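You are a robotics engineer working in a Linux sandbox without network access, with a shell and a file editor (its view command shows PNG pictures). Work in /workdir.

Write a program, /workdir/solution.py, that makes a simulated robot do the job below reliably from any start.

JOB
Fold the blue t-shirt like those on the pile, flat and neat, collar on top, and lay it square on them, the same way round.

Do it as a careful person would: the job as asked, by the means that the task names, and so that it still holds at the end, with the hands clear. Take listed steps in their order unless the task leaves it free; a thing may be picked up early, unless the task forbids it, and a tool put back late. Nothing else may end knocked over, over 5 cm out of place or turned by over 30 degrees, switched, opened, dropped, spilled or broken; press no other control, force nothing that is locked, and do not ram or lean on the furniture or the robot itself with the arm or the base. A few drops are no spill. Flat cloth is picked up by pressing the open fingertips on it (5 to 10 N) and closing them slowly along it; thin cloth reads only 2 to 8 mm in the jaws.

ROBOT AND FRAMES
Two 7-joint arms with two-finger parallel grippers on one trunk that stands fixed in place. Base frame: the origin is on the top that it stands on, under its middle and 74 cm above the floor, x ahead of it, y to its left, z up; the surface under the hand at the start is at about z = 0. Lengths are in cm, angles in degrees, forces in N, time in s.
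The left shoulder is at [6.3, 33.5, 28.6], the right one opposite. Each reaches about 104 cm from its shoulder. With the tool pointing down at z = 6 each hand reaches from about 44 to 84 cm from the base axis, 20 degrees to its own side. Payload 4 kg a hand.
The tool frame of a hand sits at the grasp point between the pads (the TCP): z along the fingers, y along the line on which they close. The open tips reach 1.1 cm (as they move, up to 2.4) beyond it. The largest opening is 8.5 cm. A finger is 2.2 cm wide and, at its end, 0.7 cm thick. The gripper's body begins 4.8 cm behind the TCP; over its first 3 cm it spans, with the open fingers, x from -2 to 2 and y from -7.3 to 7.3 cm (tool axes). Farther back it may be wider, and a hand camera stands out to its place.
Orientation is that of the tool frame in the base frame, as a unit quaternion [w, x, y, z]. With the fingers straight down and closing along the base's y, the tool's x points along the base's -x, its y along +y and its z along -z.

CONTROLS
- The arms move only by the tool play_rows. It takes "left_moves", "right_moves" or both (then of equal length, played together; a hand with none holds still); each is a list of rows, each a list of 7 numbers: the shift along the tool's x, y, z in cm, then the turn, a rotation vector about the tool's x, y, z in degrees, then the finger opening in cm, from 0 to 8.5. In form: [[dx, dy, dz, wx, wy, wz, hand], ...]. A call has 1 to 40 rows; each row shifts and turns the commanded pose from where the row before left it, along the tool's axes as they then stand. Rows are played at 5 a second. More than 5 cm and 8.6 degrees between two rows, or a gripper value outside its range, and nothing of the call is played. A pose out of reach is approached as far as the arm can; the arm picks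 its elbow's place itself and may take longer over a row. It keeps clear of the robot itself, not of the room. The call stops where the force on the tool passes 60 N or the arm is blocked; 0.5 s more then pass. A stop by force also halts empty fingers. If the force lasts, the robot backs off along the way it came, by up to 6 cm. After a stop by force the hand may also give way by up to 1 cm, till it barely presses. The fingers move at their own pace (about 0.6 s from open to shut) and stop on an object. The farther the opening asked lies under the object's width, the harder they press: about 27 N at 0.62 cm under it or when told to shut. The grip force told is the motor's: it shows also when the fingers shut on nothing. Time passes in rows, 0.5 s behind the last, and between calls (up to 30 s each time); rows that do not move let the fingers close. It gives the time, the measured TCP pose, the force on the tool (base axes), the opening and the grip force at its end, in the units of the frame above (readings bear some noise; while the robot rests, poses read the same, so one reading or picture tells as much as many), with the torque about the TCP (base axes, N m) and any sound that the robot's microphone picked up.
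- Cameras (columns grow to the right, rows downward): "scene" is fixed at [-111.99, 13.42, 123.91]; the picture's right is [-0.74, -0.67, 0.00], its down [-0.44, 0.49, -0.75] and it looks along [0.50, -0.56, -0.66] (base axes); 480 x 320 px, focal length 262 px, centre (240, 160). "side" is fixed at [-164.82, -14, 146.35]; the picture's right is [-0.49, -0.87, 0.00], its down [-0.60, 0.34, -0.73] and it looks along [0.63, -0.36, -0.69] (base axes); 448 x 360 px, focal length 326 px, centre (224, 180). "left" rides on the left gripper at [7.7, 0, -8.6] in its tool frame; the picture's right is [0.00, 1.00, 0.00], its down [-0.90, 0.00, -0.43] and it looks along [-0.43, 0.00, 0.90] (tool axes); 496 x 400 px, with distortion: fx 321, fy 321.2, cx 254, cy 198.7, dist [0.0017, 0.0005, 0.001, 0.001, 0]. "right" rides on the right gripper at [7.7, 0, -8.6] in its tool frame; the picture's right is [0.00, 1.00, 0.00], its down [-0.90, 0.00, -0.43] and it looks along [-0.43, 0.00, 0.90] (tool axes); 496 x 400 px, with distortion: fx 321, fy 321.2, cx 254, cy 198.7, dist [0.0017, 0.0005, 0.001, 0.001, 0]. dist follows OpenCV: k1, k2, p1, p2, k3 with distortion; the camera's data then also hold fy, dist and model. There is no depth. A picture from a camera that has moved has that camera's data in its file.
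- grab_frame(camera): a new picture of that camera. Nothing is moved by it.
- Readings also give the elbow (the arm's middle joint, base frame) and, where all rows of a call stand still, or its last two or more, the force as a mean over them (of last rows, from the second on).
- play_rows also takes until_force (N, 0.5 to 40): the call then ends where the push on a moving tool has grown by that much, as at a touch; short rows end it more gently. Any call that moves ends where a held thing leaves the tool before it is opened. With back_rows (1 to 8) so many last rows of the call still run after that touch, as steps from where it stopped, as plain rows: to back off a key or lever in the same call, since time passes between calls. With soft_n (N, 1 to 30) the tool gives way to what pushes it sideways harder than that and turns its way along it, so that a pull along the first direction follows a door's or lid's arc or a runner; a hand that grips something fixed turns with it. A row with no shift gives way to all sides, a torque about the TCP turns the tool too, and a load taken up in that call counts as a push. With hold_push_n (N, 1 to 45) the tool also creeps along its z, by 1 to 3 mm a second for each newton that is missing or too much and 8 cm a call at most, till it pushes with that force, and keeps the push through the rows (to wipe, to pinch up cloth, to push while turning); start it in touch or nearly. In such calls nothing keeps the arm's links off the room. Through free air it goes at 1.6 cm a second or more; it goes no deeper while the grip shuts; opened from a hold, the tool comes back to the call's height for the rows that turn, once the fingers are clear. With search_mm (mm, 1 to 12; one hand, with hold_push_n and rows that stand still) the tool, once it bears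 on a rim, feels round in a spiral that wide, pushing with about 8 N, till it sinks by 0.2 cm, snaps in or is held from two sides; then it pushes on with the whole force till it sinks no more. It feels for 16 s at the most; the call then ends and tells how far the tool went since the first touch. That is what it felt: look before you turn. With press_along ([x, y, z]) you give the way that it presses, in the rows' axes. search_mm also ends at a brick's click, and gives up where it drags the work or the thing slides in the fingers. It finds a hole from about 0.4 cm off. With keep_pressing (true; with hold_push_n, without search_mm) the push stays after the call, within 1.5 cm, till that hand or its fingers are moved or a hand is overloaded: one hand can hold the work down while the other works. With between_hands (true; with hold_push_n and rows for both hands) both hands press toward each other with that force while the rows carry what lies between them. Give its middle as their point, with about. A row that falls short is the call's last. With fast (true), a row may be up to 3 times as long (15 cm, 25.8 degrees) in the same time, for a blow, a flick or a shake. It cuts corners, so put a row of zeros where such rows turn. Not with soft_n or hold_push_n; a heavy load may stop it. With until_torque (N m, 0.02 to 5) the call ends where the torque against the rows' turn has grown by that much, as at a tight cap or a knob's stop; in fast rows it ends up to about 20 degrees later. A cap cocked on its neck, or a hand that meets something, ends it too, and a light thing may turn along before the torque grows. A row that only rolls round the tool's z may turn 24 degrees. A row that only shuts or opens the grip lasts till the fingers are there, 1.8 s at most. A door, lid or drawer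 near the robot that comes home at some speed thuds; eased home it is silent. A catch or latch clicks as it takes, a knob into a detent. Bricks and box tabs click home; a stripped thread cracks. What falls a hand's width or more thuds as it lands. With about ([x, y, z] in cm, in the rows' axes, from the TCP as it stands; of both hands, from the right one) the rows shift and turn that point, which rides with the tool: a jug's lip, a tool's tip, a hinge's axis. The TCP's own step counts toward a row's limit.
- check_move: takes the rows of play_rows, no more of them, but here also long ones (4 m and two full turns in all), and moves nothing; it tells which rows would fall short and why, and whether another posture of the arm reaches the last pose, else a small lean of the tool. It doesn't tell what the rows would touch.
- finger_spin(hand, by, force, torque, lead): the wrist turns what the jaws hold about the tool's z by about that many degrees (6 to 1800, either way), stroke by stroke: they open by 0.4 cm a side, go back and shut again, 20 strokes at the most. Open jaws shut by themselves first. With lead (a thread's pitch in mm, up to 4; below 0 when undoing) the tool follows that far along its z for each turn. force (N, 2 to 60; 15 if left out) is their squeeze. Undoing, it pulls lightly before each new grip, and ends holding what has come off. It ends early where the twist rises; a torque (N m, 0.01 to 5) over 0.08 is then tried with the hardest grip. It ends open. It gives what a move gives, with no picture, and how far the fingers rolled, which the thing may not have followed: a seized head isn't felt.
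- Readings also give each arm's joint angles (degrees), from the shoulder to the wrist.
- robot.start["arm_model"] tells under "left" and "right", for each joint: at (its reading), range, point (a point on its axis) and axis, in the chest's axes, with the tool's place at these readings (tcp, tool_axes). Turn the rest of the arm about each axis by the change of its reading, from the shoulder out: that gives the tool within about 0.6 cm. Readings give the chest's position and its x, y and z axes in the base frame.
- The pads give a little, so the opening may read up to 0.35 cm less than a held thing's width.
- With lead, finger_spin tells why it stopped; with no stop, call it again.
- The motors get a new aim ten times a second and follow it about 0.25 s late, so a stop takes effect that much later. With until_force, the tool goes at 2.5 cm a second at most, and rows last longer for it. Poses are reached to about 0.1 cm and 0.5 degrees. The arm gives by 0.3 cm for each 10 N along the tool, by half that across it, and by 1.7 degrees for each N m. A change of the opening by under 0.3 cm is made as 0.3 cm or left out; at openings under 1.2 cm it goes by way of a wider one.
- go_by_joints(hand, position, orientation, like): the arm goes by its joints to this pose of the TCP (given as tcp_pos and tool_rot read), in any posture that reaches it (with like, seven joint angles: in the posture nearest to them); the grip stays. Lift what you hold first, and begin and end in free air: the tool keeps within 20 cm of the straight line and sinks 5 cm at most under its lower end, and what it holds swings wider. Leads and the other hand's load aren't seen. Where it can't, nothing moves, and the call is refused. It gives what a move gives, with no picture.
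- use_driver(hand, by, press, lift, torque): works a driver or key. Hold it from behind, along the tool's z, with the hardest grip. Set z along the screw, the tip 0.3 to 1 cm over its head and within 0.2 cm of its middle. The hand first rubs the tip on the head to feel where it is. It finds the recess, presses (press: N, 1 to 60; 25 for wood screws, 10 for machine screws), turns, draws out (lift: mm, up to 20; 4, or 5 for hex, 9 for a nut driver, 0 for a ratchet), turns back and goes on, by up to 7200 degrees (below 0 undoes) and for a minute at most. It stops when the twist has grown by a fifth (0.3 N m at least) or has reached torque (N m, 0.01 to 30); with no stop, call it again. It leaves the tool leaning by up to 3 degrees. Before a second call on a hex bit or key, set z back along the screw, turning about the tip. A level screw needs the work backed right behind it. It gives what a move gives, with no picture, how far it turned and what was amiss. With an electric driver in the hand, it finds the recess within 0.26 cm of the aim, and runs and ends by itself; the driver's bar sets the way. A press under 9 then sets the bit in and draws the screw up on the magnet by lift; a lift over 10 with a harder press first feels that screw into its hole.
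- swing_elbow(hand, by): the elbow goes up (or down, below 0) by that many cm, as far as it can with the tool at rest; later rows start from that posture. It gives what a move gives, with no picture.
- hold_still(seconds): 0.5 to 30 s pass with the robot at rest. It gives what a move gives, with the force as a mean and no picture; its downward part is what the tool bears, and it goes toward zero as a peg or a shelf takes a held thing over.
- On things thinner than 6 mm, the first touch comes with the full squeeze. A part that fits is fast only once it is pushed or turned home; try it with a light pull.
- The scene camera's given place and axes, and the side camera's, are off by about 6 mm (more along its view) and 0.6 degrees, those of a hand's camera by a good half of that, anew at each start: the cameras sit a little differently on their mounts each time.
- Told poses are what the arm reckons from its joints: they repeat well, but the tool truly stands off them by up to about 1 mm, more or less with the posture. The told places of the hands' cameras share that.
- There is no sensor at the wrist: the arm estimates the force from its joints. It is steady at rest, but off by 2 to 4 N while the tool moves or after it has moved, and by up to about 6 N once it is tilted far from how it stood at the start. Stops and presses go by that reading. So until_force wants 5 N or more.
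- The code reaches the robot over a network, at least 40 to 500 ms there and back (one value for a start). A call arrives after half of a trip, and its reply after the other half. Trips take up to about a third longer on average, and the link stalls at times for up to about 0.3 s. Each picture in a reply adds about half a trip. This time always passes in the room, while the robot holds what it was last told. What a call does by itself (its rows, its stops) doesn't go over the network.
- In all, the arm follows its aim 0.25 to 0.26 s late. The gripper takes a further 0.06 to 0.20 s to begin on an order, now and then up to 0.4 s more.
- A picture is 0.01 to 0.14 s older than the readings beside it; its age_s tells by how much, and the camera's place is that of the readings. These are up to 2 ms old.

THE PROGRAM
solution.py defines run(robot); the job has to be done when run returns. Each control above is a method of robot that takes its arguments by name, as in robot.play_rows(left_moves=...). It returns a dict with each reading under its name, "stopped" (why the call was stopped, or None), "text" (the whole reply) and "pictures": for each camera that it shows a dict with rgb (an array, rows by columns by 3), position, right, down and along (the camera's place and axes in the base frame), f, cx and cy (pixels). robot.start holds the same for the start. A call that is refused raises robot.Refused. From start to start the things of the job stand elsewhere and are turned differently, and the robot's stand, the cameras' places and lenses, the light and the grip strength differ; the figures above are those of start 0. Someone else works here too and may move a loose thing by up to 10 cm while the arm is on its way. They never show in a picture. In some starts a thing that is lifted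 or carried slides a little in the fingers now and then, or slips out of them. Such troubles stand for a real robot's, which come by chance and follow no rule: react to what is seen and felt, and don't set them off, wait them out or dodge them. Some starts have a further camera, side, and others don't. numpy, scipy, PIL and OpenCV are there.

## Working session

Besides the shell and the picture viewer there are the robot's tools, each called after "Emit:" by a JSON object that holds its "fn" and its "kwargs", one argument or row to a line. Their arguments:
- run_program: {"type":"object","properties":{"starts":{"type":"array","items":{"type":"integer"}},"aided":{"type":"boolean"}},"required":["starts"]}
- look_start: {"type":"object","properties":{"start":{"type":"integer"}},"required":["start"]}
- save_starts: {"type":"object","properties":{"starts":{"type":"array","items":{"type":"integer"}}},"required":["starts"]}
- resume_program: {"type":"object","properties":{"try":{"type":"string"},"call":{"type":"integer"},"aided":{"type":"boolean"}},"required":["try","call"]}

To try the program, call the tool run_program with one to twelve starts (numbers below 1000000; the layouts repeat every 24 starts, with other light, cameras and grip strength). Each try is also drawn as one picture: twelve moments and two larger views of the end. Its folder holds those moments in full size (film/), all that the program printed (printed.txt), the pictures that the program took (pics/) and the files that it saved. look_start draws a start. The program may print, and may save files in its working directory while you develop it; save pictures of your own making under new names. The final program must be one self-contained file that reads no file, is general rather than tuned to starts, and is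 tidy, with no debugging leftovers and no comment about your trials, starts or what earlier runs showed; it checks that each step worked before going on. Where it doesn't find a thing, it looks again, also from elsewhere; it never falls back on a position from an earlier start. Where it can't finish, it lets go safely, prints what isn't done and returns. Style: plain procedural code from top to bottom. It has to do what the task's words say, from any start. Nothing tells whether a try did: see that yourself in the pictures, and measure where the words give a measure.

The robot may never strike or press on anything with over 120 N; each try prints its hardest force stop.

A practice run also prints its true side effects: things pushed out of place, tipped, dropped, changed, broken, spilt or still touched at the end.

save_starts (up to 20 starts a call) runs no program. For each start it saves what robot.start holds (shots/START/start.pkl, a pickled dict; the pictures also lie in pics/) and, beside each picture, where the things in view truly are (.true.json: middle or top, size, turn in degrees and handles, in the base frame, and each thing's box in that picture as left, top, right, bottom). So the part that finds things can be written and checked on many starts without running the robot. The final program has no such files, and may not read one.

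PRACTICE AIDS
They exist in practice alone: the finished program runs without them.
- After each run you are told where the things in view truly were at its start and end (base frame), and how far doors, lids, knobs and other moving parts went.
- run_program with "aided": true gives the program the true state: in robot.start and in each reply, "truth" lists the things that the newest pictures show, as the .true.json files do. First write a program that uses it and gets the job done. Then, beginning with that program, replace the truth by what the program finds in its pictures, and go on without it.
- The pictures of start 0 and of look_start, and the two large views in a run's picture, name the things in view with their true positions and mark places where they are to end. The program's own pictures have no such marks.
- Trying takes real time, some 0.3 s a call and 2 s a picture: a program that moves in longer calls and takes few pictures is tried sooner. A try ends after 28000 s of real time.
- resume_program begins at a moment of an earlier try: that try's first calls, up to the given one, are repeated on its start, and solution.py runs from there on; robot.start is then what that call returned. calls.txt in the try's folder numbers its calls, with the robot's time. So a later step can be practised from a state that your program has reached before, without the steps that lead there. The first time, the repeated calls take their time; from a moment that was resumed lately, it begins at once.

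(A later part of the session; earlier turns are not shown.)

```bash
cd /workdir && md5sum solution.py && cat build.sh && cat motion.py
```

```text
7adeb0c747f3198f05879615891e5de8  solution.py
#!/bin/bash
# clean solution
cat core.py motion.py job.py | grep -v '# dbg$' > solution.py && python3 -c "import ast;ast.parse(open('solution.py').read())" && cp solution.py final.py


# ---------------------------------------------------------------- moving
# A pose is [x, y, z, lean x, lean y, yaw]: the fingers lean from straight down toward
# (lean x, lean y), in degrees, and the yaw is not wrapped, as the wrist has end stops.

def rotation(pose):
    pose = np.asarray(pose, float)
    lean = Rotation.from_rotvec(pose[..., [4, 3, 2]] * [1, -1, 0], degrees=True)
    spin = Rotation.from_rotvec(pose[..., [5, 5, 5]] * [0, 0, 1], degrees=True)
    return lean * spin * Rotation.from_euler("y", 180, degrees=True)


def other(hand):
    return HANDS[hand == "left"]


def note(reply):
    """Take over the readings of a reply."""
    for hand in HANDS:
        tcp = np.array(reply[hand + "_tcp_pos"], float)
        turn = Rotation.from_quat(np.roll(reply[hand + "_tool_rot"], -1))
        axis = turn.apply([0, 0, 1])
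        lean = unit(axis[:2]) * np.degrees(np.arccos(np.clip(-axis[2], -1, 1)))
        yaw = heading((Rotation.from_rotvec([-lean[1], lean[0], 0], degrees=True) * turn).apply([-1, 0, 0]))
        if hand in state["pose"]:
            expected = state["pose"][hand][5]
        else:
            last_joint = reply[hand + "_joint angles"][6] * (1 if hand == "right" else -1)
            expected = heading(tcp - HAND_LENGTH * axis - SHOULDER[hand]) + 180 + last_joint
        state["pose"][hand] = np.r_[tcp, lean, expected + wrap(yaw - expected)]
        state["opening"][hand] = reply[hand + "_opening"]
    state["reply"] = reply
    return reply


def arm_joints(hand, poses):
    """Elbow and wrist of an arm that keeps its elbow up, the tool's axes, and the wrist's distance."""
    axes = rotation(poses).as_matrix()
    wrist = poses[:, :3] - HAND_LENGTH * axes[:, :, 2]
    span = np.linalg.norm(wrist - SHOULDER[hand], axis=1, keepdims=True)
    out = (wrist - SHOULDER[hand]) / span
    up = units(UP - out * out[:, 2:])
    held = np.clip(span, 11, UPPER_ARM + FOREARM - 0.1)
    ahead = (UPPER_ARM ** 2 - FOREARM ** 2 + held ** 2) / (2 * held)
    elbow = SHOULDER[hand] + out * ahead + up * np.sqrt(np.maximum(UPPER_ARM ** 2 - ahead ** 2, 0))
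    return elbow, wrist, axes, span[:, 0]


def arm_points(hand, poses):
    """Points along the arm, from the shoulder to the gripper's body, then the TCP and the camera."""
    elbow, wrist, axes, _ = arm_joints(hand, poses)
    shoulder, palm = np.broadcast_to(SHOULDER[hand], elbow.shape), poses[:, :3] - 7 * axes[:, :, 2]
    links = ((shoulder, elbow, 6), (elbow, wrist, 5), (wrist, palm, 4))
    points = [a + (b - a) * (i + 1) / n for a, b, n in links for i in range(n)]
    return np.stack(points + [poses[:, :3], poses[:, :3] + axes @ CAMERA_IN_TOOL], 1)


def wrist_angles(hand, poses):
    """The arm's bearing, the wrist's bend and twist, its last joint, and how far it is from straightening."""
    elbow, wrist, axes, _ = arm_joints(hand, poses)
    out = wrist - SHOULDER[hand]
    forearm, side = units(wrist - elbow), units(np.cross(UP, out))
    tool = np.stack([np.cross(side, forearm), side, forearm], 1) @ axes
    bend = np.degrees(np.arccos(np.clip(tool[:, 2, 2], -1, 1)))
    swing = np.degrees(np.arctan2(tool[:, 1, 2], tool[:, 0, 2]))
    swing = np.where(np.abs(swing) > 110, wrap(swing + 180), swing) * np.minimum(bend / 30, 1)
    twist = np.degrees(np.arctan2(tool[:, 0, 1] - tool[:, 1, 0], -tool[:, 0, 0] - tool[:, 1, 1]))
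    bearing = np.degrees(np.arctan2(out[:, 1], out[:, 0]))
    rough = 180 + bearing - poses[:, 5]
    twist = rough + wrap(twist - rough)
    kink = np.where(tool[:, 0, 2] > 0, bend, np.degrees(np.arcsin(np.abs(tool[:, 1, 2]))) / 2)
    return bearing, bend, twist, twist - swing, kink


def over(x):
    return np.maximum(x, 0) ** 2


def strain(hand, poses, beside=None, room=0.0):
    """How near each pose takes the arm to its limits, the wall, the table, the mast and the other arm."""
    elbow, wrist, _, span = arm_joints(hand, poses)
    bearing, bend, twist, last_joint, kink = wrist_angles(hand, poses)
    points = arm_points(hand, poses)

    cost = 0.3 * over(span - 68) + 6 * over(span - 72) + 4 * over(28.5 - span) + 0.2 * over(32 - span)
    cost += 0.3 * over(bend - 106) + over(19 - np.linalg.norm((wrist - SHOULDER[hand])[:, :2], axis=1))
    cost += 0.2 * over(np.maximum(np.abs(twist), np.abs(last_joint)) - 150) + 0.02 * over(np.abs(bearing) - 120)

    # With a straight wrist the elbow may swing anywhere, so near the wall the wrist stays bent.
    swing_room = from_wall((SHOULDER[hand] + wrist) / 2) - np.sqrt(np.maximum(37 ** 2 - (span / 2) ** 2, 0))
    cost += np.where(swing_room < 10, 0.05 * over(32 - kink), 0.015 * over(24 - kink))
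    cost += 3 * over(WALL_ROOM - from_wall(points)).max(1) + 0.15 * over(16 - from_wall(elbow))
    cost += 3 * over(np.minimum(poses[:, 2] + 3, 9) - points[:, -1, 2]) + over(12 - wrist[:, 2])
    cost += 3 * over(MAST_ROOM - np.linalg.norm(points[..., :2], axis=-1)).max(1)

    feet = np.vstack([SHOULDER[arm] + COLUMN for arm in HANDS])
    cost += 2 * over(FOOT_ROOM - cdist(points[:, -5:].reshape(-1, 3), feet).min(1).reshape(-1, 5)).max(1)
    rival, girth = SHOULDER[other(hand)] + COLUMN, np.full(len(COLUMN), GIRTH[0])
    if beside is not None:
        rival, girth = np.vstack([rival, arm_points(other(hand), beside[None])[0]]), np.r_[girth, GIRTH + room]
    gaps = (cdist(points.reshape(-1, 3), rival) - girth).min(1).reshape(len(poses), -1) - GIRTH
    return cost + over(-gaps.min(1))


def grid(*ranges):
    return [a.ravel() for a in np.meshgrid(*[np.asarray(r, float) for r in ranges])]


def level_pose(hand, tip, yaws, beside=None, twist=0.0):
    """The least strained pose with both fingertips level at a point, with the wrist twisted about so far."""
    yaw, size = grid(yaws, np.arange(-55, 56, 2.5))
    poses = np.c_[np.zeros((len(yaw), 3)), (size * direction(yaw)).T, yaw]
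    poses[:, :3] = tip - tip_of(poses)
    cost = strain(hand, poses, beside) + 0.003 * size ** 2 + 0.0004 * (wrist_angles(hand, poses)[2] - twist) ** 2
    return poses[cost.argmin()]


def ridge_poses(hand, tip, line):
    """Poses, with their costs, whose fingertips rest level on both sides of a line through a point."""
    yaw, size = grid(heading(line) + np.arange(-360, 541, 180), np.arange(-54, 55, 9))
    poses = np.c_[np.zeros((len(yaw), 3)), (size * direction(yaw)).T, yaw]
    poses[:, :3] = tip - tip_of(poses)
    costs = strain(hand, poses) + 0.003 * size ** 2 + 0.0002 * wrist_angles(hand, poses)[2] ** 2
    best = costs.argsort()[:14]
    return poses[best], costs[best]


def clashes(lefts, rights):
    """The strain from each other's nearness, for each left pose with each right one."""
    return np.array([strain("left", lefts, pose) - strain("left", lefts) for pose in rights]).T


def ridge_pair(left, right):
    """The cheapest grasps of both hands at two points of a fold line, and their cost."""
    lefts, left_costs = ridge_poses("left", left, left - right)
    rights, right_costs = ridge_poses("right", right, left - right)
    costs = left_costs[:, None] + right_costs + clashes(lefts, rights)
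    i, j = np.unravel_index(costs.argmin(), costs.shape)
    return {"left": lefts[i], "right": rights[j]}, costs[i, j]


def view_pose(hand, xy, height, yaws=None, beside=None):
    """The least strained pose whose camera looks steeply down on a point of the table."""
    yaw, size, slant = grid(np.arange(-120, 420, 15) if yaws is None else yaws,
                            np.arange(-50, 31, 5), np.arange(-15, 16, 7.5))
    poses = np.c_[np.zeros((len(yaw), 3)), (size * direction(yaw) + slant * direction(yaw + 90)).T, yaw]
    sight = rotation(poses).apply(SIGHT_IN_TOOL)
    poses[:, :3] = np.r_[xy, 0] - height * sight - rotation(poses).apply(CAMERA_IN_TOOL)
    cost = strain(hand, poses, beside) + 40 * (1 + sight[:, 2]) + 0.0001 * (yaw - state["pose"][hand][5]) ** 2
    return poses[cost.argmin()]


def moved(pose, shift):
    return pose + np.r_[shift, 0, 0, 0]


def tip_of(pose):
    return pose[..., :3] + TIP * rotation(pose).apply([0, 0, 1])


def smoothest(hand, choices, beside):
    """One pose from each set of (poses, costs), so that strain and change of pose are least."""
    before, total, links = state["pose"][hand][None], np.zeros(1), []
    for (poses, cost), rival in zip(choices, beside):
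        step = cdist(poses * CHANGE, before * CHANGE, "sqeuclidean") + total
        links.append(step.argmin(1))
        total, before = step.min(1) + cost + strain(hand, poses, rival), poses
    index, way = total.argmin(), []
    for (poses, _), link in zip(choices[::-1], links[::-1]):
        way.insert(0, poses[index])
        index = link[index]
    return way


def plan(choices):
    """Ways for one hand or both, clear of each other."""
    count = len(next(iter(choices.values())))
    ways = {hand: [None if hand in choices else state["pose"][hand]] * count for hand in HANDS}
    for hand in ("left", "right", "left") if len(choices) == 2 else choices:
        ways[hand] = smoothest(hand, choices[hand], ways[other(hand)])
    log_plan(ways, choices)  # dbg
    if max(strain(hand, ways[hand][-1][None], ways[other(hand)][-1])[0] for hand in choices) > 120:
        raise FellShort("a place is out of the arms' reach")
    return {hand: ways[hand] for hand in choices}


def linkage(hand, angles):
    """For rows of joint angles: the joints' places, the tool's place and axes, and the Jacobian."""
    model = state["robot"].start["arm_model"][hand]
    turn, shift = np.eye(3)[None], np.array(state["robot"].start["chest position"])
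    points, axes = np.zeros((2, len(angles), 7, 3))
    for i, change in enumerate(np.radians(angles - model["at"]).T):
        points[:, i], axes[:, i] = turn @ model["point"][i] + shift, turn @ model["axis"][i]
        turn = turn @ Rotation.from_rotvec(np.outer(change, model["axis"][i])).as_matrix()
        shift = points[:, i] - turn @ model["point"][i]
    tcp = turn @ model["tcp"] + shift
    jacobian = np.concatenate([np.cross(axes, tcp[:, None] - points) / 100, axes], 2).transpose(0, 2, 1)
    return points, tcp, turn @ np.transpose(model["tool_axes"]), jacobian


def follow(hand, angles, pose):
    """Rows of joint angles after a step to a pose, made like the robot does: with the least joint motion."""
    for share in (0.4, 0.6, 1.0):
        _, tcp, turn, jacobian = linkage(hand, angles)
        miss = np.c_[(pose[:3] - tcp) / 100, (rotation(pose) * Rotation.from_matrix(turn).inv()).as_rotvec()]
        back = jacobian.transpose(0, 2, 1)
        step = back @ np.linalg.solve(jacobian @ back + 4e-4 * np.eye(6), miss[..., None])
        angles = angles + share * np.degrees(step[..., 0])
    return angles


def postures(hand):
    """The arm's joint angles, and others for the same pose with the elbow swung either way."""
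    found = [np.array([state["reply"][hand + "_joint angles"]], float)]
    angles = np.repeat(found[0], 2, 0)
    swing = np.outer([1, -1], np.linalg.svd(linkage(hand, found[0])[3][0])[2][-1])
    for _ in range(9):
        free = np.linalg.svd(linkage(hand, angles)[3])[2][:, -1]
        swing = free * np.sign((free * swing).sum(1, keepdims=True))
        angles = follow(hand, angles + 16 * swing, state["pose"][hand])
        found.append(angles)
    found = np.vstack(found)
    if state["grip"][hand] > 2:
        found = np.vstack([found, wrap(found * [1, 1, 1, 1, 1, -1, 1] + [0, 0, 0, 0, 180, 0, 180])])
        flipped = wrap(found * [1, -1, 1, 1, 1, 1, 1] + [180, 0, 180, 0, 0, 0, 0])
        found = np.vstack([found, flipped[np.abs(flipped[:, 2]) < 80]])
    return found


def forecast(hand, angles, poses):
    """From each posture and at each pose: how near the arm drifts to the wall, the mast and its end stops."""
    low, high = np.transpose(state["robot"].start["arm_model"][hand]["range"])
    risks, rooms = [], []
    for pose, highest in zip(poses, arm_joints(hand, np.array(poses))[0]):
        angles = follow(hand, angles, pose)
        shoulder, elbow, wrist = linkage(hand, angles)[0][:, 1::2].transpose(1, 0, 2)
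        links = np.vstack([np.linspace(shoulder, elbow, 7), np.linspace(elbow, wrist, 5)[1:-1]])
        stops = over(np.maximum(low - angles, angles - high) + 4)[:, [0, 1, 2, 4, 6]].sum(1)
        astray = np.linalg.norm(elbow - highest, axis=1)
        risks.append(over(12 - from_wall(elbow)) + 0.15 * over(11 - np.linalg.norm(links[..., :2], axis=-1).min(0))
                     + 0.05 * stops + 0.05 * over(astray - 15) + 0.001 * astray ** 2)
        rooms.append(from_wall(elbow))
    return np.array(risks).T, np.array(rooms).T


def take_posture(hand, angles):
    """Change the arm's posture while the tool keeps its pose, and tell whether that could be done."""
    try:
        note(state["robot"].go_by_joints(hand=hand, position=state["reply"][hand + "_tcp_pos"],
                                         orientation=state["reply"][hand + "_tool_rot"], like=angles.tolist()))
    except state["robot"].Refused:
        log("refused")  # dbg
        return False
    log("posture")  # dbg
    return True


def raise_elbow(hand, slack=3.5):
    highest = arm_joints(hand, state["pose"][hand][None])[0][0]
    if np.linalg.norm(highest - state["reply"][hand + "_elbow"]) > slack:
        note(state["robot"].swing_elbow(hand=hand, by=15))
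        log("swing " + hand)  # dbg


def steps_off_wall(hand, poses):
    rooms = forecast(hand, np.array([state["reply"][hand + "_joint angles"]], float), poses)[1][0]
    return int(np.argmax(np.r_[rooms < 9, True]))


def safe_steps(hand, poses):
    """How many of the poses the arm can pass safely, after taking a better posture if there is need."""
    height = tip_of(state["pose"][hand])[2]
    if height > 25:
        raise_elbow(hand, 8.0)
    choices = postures(hand)
    risks = forecast(hand, choices, [state["pose"][hand], *poses])[0]
    lasts = np.argmax(np.c_[risks - risks.min(0) > 2.5, np.ones(len(risks))], axis=1)
    best = (risks.mean(1) + 0.003 * np.abs(choices - choices[0]).max(1) - lasts).argmin()
    if lasts[0] < (lasts[best] if lasts[best] > len(poses) else min(lasts[best] - 2, 12)):
        if height > 6 and take_posture(hand, choices[best]):
            lasts[0] = lasts[best]
        else:
            raise_elbow(hand)
    poses = poses if lasts[0] > len(poses) else poses[:max(lasts[0] - 3, 3)]
    if steps_off_wall(hand, poses) < len(poses):
        raise_elbow(hand)
    clear = steps_off_wall(hand, poses)
    if clear == 0:
        raise FellShort("an elbow would meet the wall")
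    return clear if clear == len(poses) else max(clear - 2, 1)


def arcs(goals):
    """Sets of poses, with their costs, along arcs about the shoulders."""
    count = 2 + int(max(np.linalg.norm((goal - state["pose"][hand]) * [1, 1, 1, 0.3, 0.3, 0.2])
                        for hand, goal in goals.items()) / 9)
    choices = {}
    for hand, goal in goals.items():
        start, shoulder = state["pose"][hand], SHOULDER[hand][:2]
        radii = [np.linalg.norm(pose[:2] - shoulder) for pose in (start, goal)]
        bearings = [heading(pose[:2] - shoulder) for pose in (start, goal)]
        farther, higher, lean_x, lean_y = grid([-15, -7, 0, 7, 15], [0, 8, 18], *[[-45, -28, -13, 0, 13, 28, 45]] * 2)
        choices[hand] = []
        for share in np.arange(1, count) / count:
            out = direction(np.interp(share, [0, 1], bearings))
            pose = np.r_[shoulder + np.interp(share, [0, 1], radii) * out, (start + share * (goal - start))[2:]]
            pose[2] = max(pose[2], min(SAFE_HEIGHT, start[2] + 9 * count * share, goal[2] + 9 * count * (1 - share)))
            detour = np.c_[np.outer(farther, out), higher, lean_x, lean_y, 0 * higher]
            choices[hand].append((pose + detour, 0.2 * ((detour * CHANGE) ** 2).sum(1)))
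        choices[hand].append((goal[None], 0.0))
    return choices


def go(goals, gap=None):
    """Take free hands to poses; where they hinder each other, one after the other."""
    for group in (goals, *[[hand] for hand in goals], goals):
        grips = None if gap is None else dict.fromkeys(group, gap)
        try:
            travel(plan(arcs({hand: goals[hand] for hand in group})), grips, 10.0)
        except FellShort:
            log("short")  # dbg
            pass
        if all(np.linalg.norm((goal - state["pose"][hand])[:3]) < 3 for hand, goal in goals.items()):
            return
    raise Trouble("a place is out of the arms' reach")


def steps_through(ways, pace):
    """Cut the hands' ways, given by equally many poses, into poses one row apart."""
    at_now = {hand: state["pose"][hand] for hand in ways}
    steps = {hand: [] for hand in ways}
    for leg in zip(*ways.values()):
        goal = dict(zip(ways, leg))
        changes = [goal[hand] - at_now[hand] for hand in ways]
        count = int(np.ceil(max(max(np.linalg.norm(c[:3]) / pace, np.linalg.norm(c[3:5]) / 9.0,
                                    abs(c[5]) / 15.0, 0.01) for c in changes)))
        for hand, change in zip(ways, changes):
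            steps[hand] += [at_now[hand] + change * (i + 1) / count for i in range(count)]
        at_now = goal
    return steps


def play(steps, grips=None, **options):
    """Play poses one row apart; grips holds an opening, or one for each row, for a hand."""
    count = len(next(iter(steps.values())))
    grips = {hand: np.broadcast_to((grips or {}).get(hand, state["grip"][hand]), count) for hand in steps}
    for first in range(0, count, 40):
        moves, aims = {}, {}
        for hand, poses in steps.items():
            rows, before = [], state["pose"][hand]
            for pose, grip in zip(poses[first:first + 40], grips[hand][first:first + 40]):
                back = rotation(before).inv()
                rows.append([*back.apply(pose[:3] - before[:3]).tolist(),
                             *(back * rotation(pose)).as_rotvec(degrees=True).tolist(), float(grip)])
                before = pose
            moves[hand + "_moves"], aims[hand] = rows, before
        predict(steps, first)  # dbg
        try:
            reply = state["robot"].play_rows(**moves, **(options or {"fast": True}))
        except state["robot"].Refused:
            raise FellShort("a hand is too far off its way") from None
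        state["grip"].update({hand: moves[hand + "_moves"][-1][6] for hand in steps})
        state["pose"].update(aims)
        note(reply)
        log("play")  # dbg
        if "until_force" in options:
            return
        why = reply["stopped"]
        if why:
            print("A move was", why)
            raise (Slipped if "left the tool" in why else FellShort if "arm on something" in why else Trouble)(why)
        if max(np.linalg.norm((aims[hand] - state["pose"][hand])[:3]) for hand in steps) > 3:
            raise FellShort("a place is out of the arms' reach")


def travel(ways, grips=None, pace=5.0):
    """Move along the ways, halting where an arm needs another posture and skipping what it cannot reach."""
    steps, setbacks = steps_through(ways, pace), 0
    while all(steps.values()):
        count = min(safe_steps(hand, poses) if state.get("wall") else len(poses) for hand, poses in steps.items())
        try:
            play({hand: poses[:count] for hand, poses in steps.items()}, grips)
        except FellShort:
            setbacks += 1
            away = sum(np.linalg.norm((np.array(poses[:count]) - state["pose"][hand]) * CHANGE, axis=1)
                       for hand, poses in steps.items())
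            rest = {hand: poses[away.argmin() + 1 + setbacks // 2:] for hand, poses in steps.items()}
            if setbacks > 5 or not all(rest.values()):
                raise
            for hand in steps:
                raise_elbow(hand)
            steps, count = steps_through(rest, 1.3 * pace), 0
        steps = {hand: poses[count:] for hand, poses in steps.items()}


def wait(seconds):
    note(state["robot"].hold_still(seconds=seconds))
    log("wait")  # dbg


def prepared(hand, reply):
    """A hand's picture with the table turned grey, and a mask of what the robot itself leaves free."""
    cam = dict(reply["pictures"][hand])
    white = state["white"].setdefault(hand, table_colour(cam["rgb"]))
    cam["rgb"] = np.clip(cam["rgb"] * (140 / white), 0, 255).astype(np.uint8)
    cam["position"] = np.asarray(cam["position"], float)
    free = np.zeros(cam["rgb"].shape[:2], np.uint8)
    free[2:-2, 2:-2] = 1
    pose, half = state["pose"][hand], state["opening"][hand] / 2
    end = TIP + 0.1 - 0.07 * half ** 2
    for side in (-1, 1):
        finger = [(x, side * y, z) for x in (-1.3, 1.3)
                  for y, z in ((half - 0.3, end), (half + 1.2, end), (half - 0.3, -4.5), (half + 4.2, -4.5))]
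        corners = project(cam, pose[:3] + rotation(pose).apply(finger))
        cv2.fillConvexPoly(free, cv2.convexHull(corners.astype(np.int32)), 0)
    links = [(np.zeros(3), 100 * UP, 3.0)]
    for arm in HANDS:
        elbow, at_now = np.array(state["reply"][arm + "_elbow"]), state["pose"][arm]
        links += [(SHOULDER[arm] * [1, 1, 0], SHOULDER[arm], 5.5), (SHOULDER[arm], elbow, 6.0)]
        if arm != hand:
            wrist, palm, camera = at_now[:3] + rotation(at_now).apply(
                [[0, 0, -HAND_LENGTH], [0, 0, -7], CAMERA_IN_TOOL])
            links += [(elbow, wrist, 6.0), (wrist, palm, 6.0), (palm, camera, 4.0), (palm, at_now[:3], 4.0)]
    for start, stop, radius in links:
        points = np.linspace(start, stop, 25)
        for (u, v), depth in zip(project(cam, points), (points - cam["position"]) @ cam["along"]):
            if depth > 8:
                cv2.circle(free, (int(u), int(v)), int(cam["f"] * radius / depth), 0, -1)
    cam["free"] = free
    return cam


def picture(hand):
    cam = prepared(hand, state["robot"].grab_frame(camera=hand)); keep(cam); return cam  # dbg
    return prepared(hand, state["robot"].grab_frame(camera=hand))


def touch_height(pose):
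    """Height of the TCP over a surface on which the fingertips rest."""
    lean = np.radians(np.linalg.norm(pose[3:5]))
    return TIP * np.cos(lean) + 1.0 * np.sin(lean)


def pinch(poses, gap=4.0):
    """Come down on the cloth with open fingers and gather it."""
    low = {hand: np.r_[pose[:2], tip_of(pose)[2] + touch_height(pose), pose[3:]] for hand, pose in poses.items()}
    for hand, way in steps_through({hand: [pose, moved(pose, [0, 0, 7])] for hand, pose in low.items()}, 5.0).items():
        safe_steps(hand, way)
        raise_elbow(hand)
    steps = steps_through({hand: [moved(pose, [0, 0, 2.5])] for hand, pose in low.items()}, 5.0)
    coming = len(next(iter(steps.values())))
    rubs = [0, 0, 0, 0, 0, 0, 0.15, -0.1, 0.1]      # a row that stood still would wait for the fingers
    shut = np.array([0, 0, 0, 0, 0.2, 0.4, 0.6, 0.8, 1])
    shorter = 0.07 * np.maximum((gap * (1 - shut) / 2) ** 2 - 4, 0)     # open fingers reach less far
    heights = [1.0, 0.3, -0.1, -0.12, -0.1, -0.06, -0.02, 0.02, 0.09] - shorter
    for hand, pose in low.items():
        steps[hand] += [moved(pose, np.r_[direction(pose[5]) * rub, height]) for rub, height in zip(rubs, heights)]
    play(steps, {hand: gap * (1 - np.r_[np.zeros(coming), shut]) for hand in poses})
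    wait(0.5)


def pose_of(position, turn, near_yaw):
    """Poses from rotations, with the yaw nearest to the given one."""
    axis = turn.apply([0, 0, 1])
    size = np.degrees(np.arccos(np.clip(-axis[..., 2:], -1, 1)))
    lean = axis[..., :2] / np.maximum(np.linalg.norm(axis[..., :2], axis=-1, keepdims=True), 1e-9) * size
    upright = Rotation.from_rotvec(lean[..., [1, 0, 0]] * [-1, 1, 0], degrees=True) * turn
    side = upright.apply([-1, 0, 0])
    yaw = near_yaw + wrap(np.degrees(np.arctan2(side[..., 1], side[..., 0])) - near_yaw)
    return np.concatenate([position, lean, yaw[..., None]], -1)


def hinged(tip, grasp, turn, toward):
    """Poses, with their costs, of a hand that holds a fold; the fold is a hinge for it."""
    hinge, skew, twist = grid(np.arange(-84, 85, 6), np.arange(-30, 31, 10), np.arange(-24, 25, 12))
    turns = (Rotation.from_rotvec(np.outer(turn + twist, UP), degrees=True)
             * Rotation.from_rotvec(np.outer(hinge, np.r_[direction(grasp[5]), 0]), degrees=True)
             * rotation(grasp) * Rotation.from_rotvec(np.outer(skew, [0, 1, 0]), degrees=True))
    wanted = toward @ direction(grasp[5] + turn + 90)
    return (pose_of(tip - TIP * turns.apply([0, 0, 1]), turns, grasp[5] + turn),
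            0.0015 * (hinge - wanted) ** 2 + 0.02 * (skew ** 2 + twist ** 2))


def loose(tip, grasp, turn, toward):
    """Poses, with their costs, of a hand that holds a corner, which bends any way."""
    lean_x, lean_y, twist = grid(*[np.arange(-75, 76, 15)] * 3)
    poses = np.c_[np.zeros((len(twist), 3)), lean_x, lean_y, grasp[5] + turn + twist]
    poses[:, :3] = tip - tip_of(poses)
    cost = 0.0005 * ((lean_x - toward[0]) ** 2 + (lean_y - toward[1]) ** 2 + twist ** 2)
    allowed = np.hypot(lean_x, lean_y) < 85
    return poses[allowed], cost[allowed]


def carry(grasps, stations, pace=4.0, holding=hinged):
    """Take cloth held at two places through stations of (left tip, right tip, wanted lean)."""
    before = np.r_[tip_of(state["pose"]["left"]), tip_of(state["pose"]["right"]), 0, 0]
    first = heading(grasps["left"][:2] - grasps["right"][:2])
    turn = np.mean([state["pose"][hand][5] - grasps[hand][5] for hand in HANDS])
    choices = {hand: [] for hand in HANDS}
    for station in map(np.concatenate, stations):
        count = int(np.linalg.norm((station - before)[:6].reshape(2, 3), axis=1).max() / (2 * pace)) + 1
        for left, right, toward in (np.split(s, [3, 6]) for s in np.linspace(before, station, count + 1)[1:]):
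            turn += wrap(heading(left - right) - first - turn)
            choices["left"].append(holding(left, grasps["left"], turn, toward))
            choices["right"].append(holding(right, grasps["right"], turn, toward))
        before = station
    travel(plan(choices), None, pace)


def tips():
    return [tip_of(state["pose"][hand]) for hand in HANDS]


def let_go(hands=HANDS, gap=3.0):
    """Open, draw back from under what was held, and go up."""
    steps = {}
    for hand in hands:
        pose = state["pose"][hand]
        away = -3 * rotation(pose).apply([0, 0, 1])[:2]
        steps[hand] = [moved(pose, [0, 0, z]) for z in (0.15, 0.3, 0.45)]
        steps[hand] += [moved(pose, np.r_[away * share, 0.3]) for share in (0.3, 0.65, 1)]
        steps[hand] += [moved(pose, np.r_[away, z]) for z in (2, 5.5, 10)]
    play(steps, dict.fromkeys(hands, gap))
```

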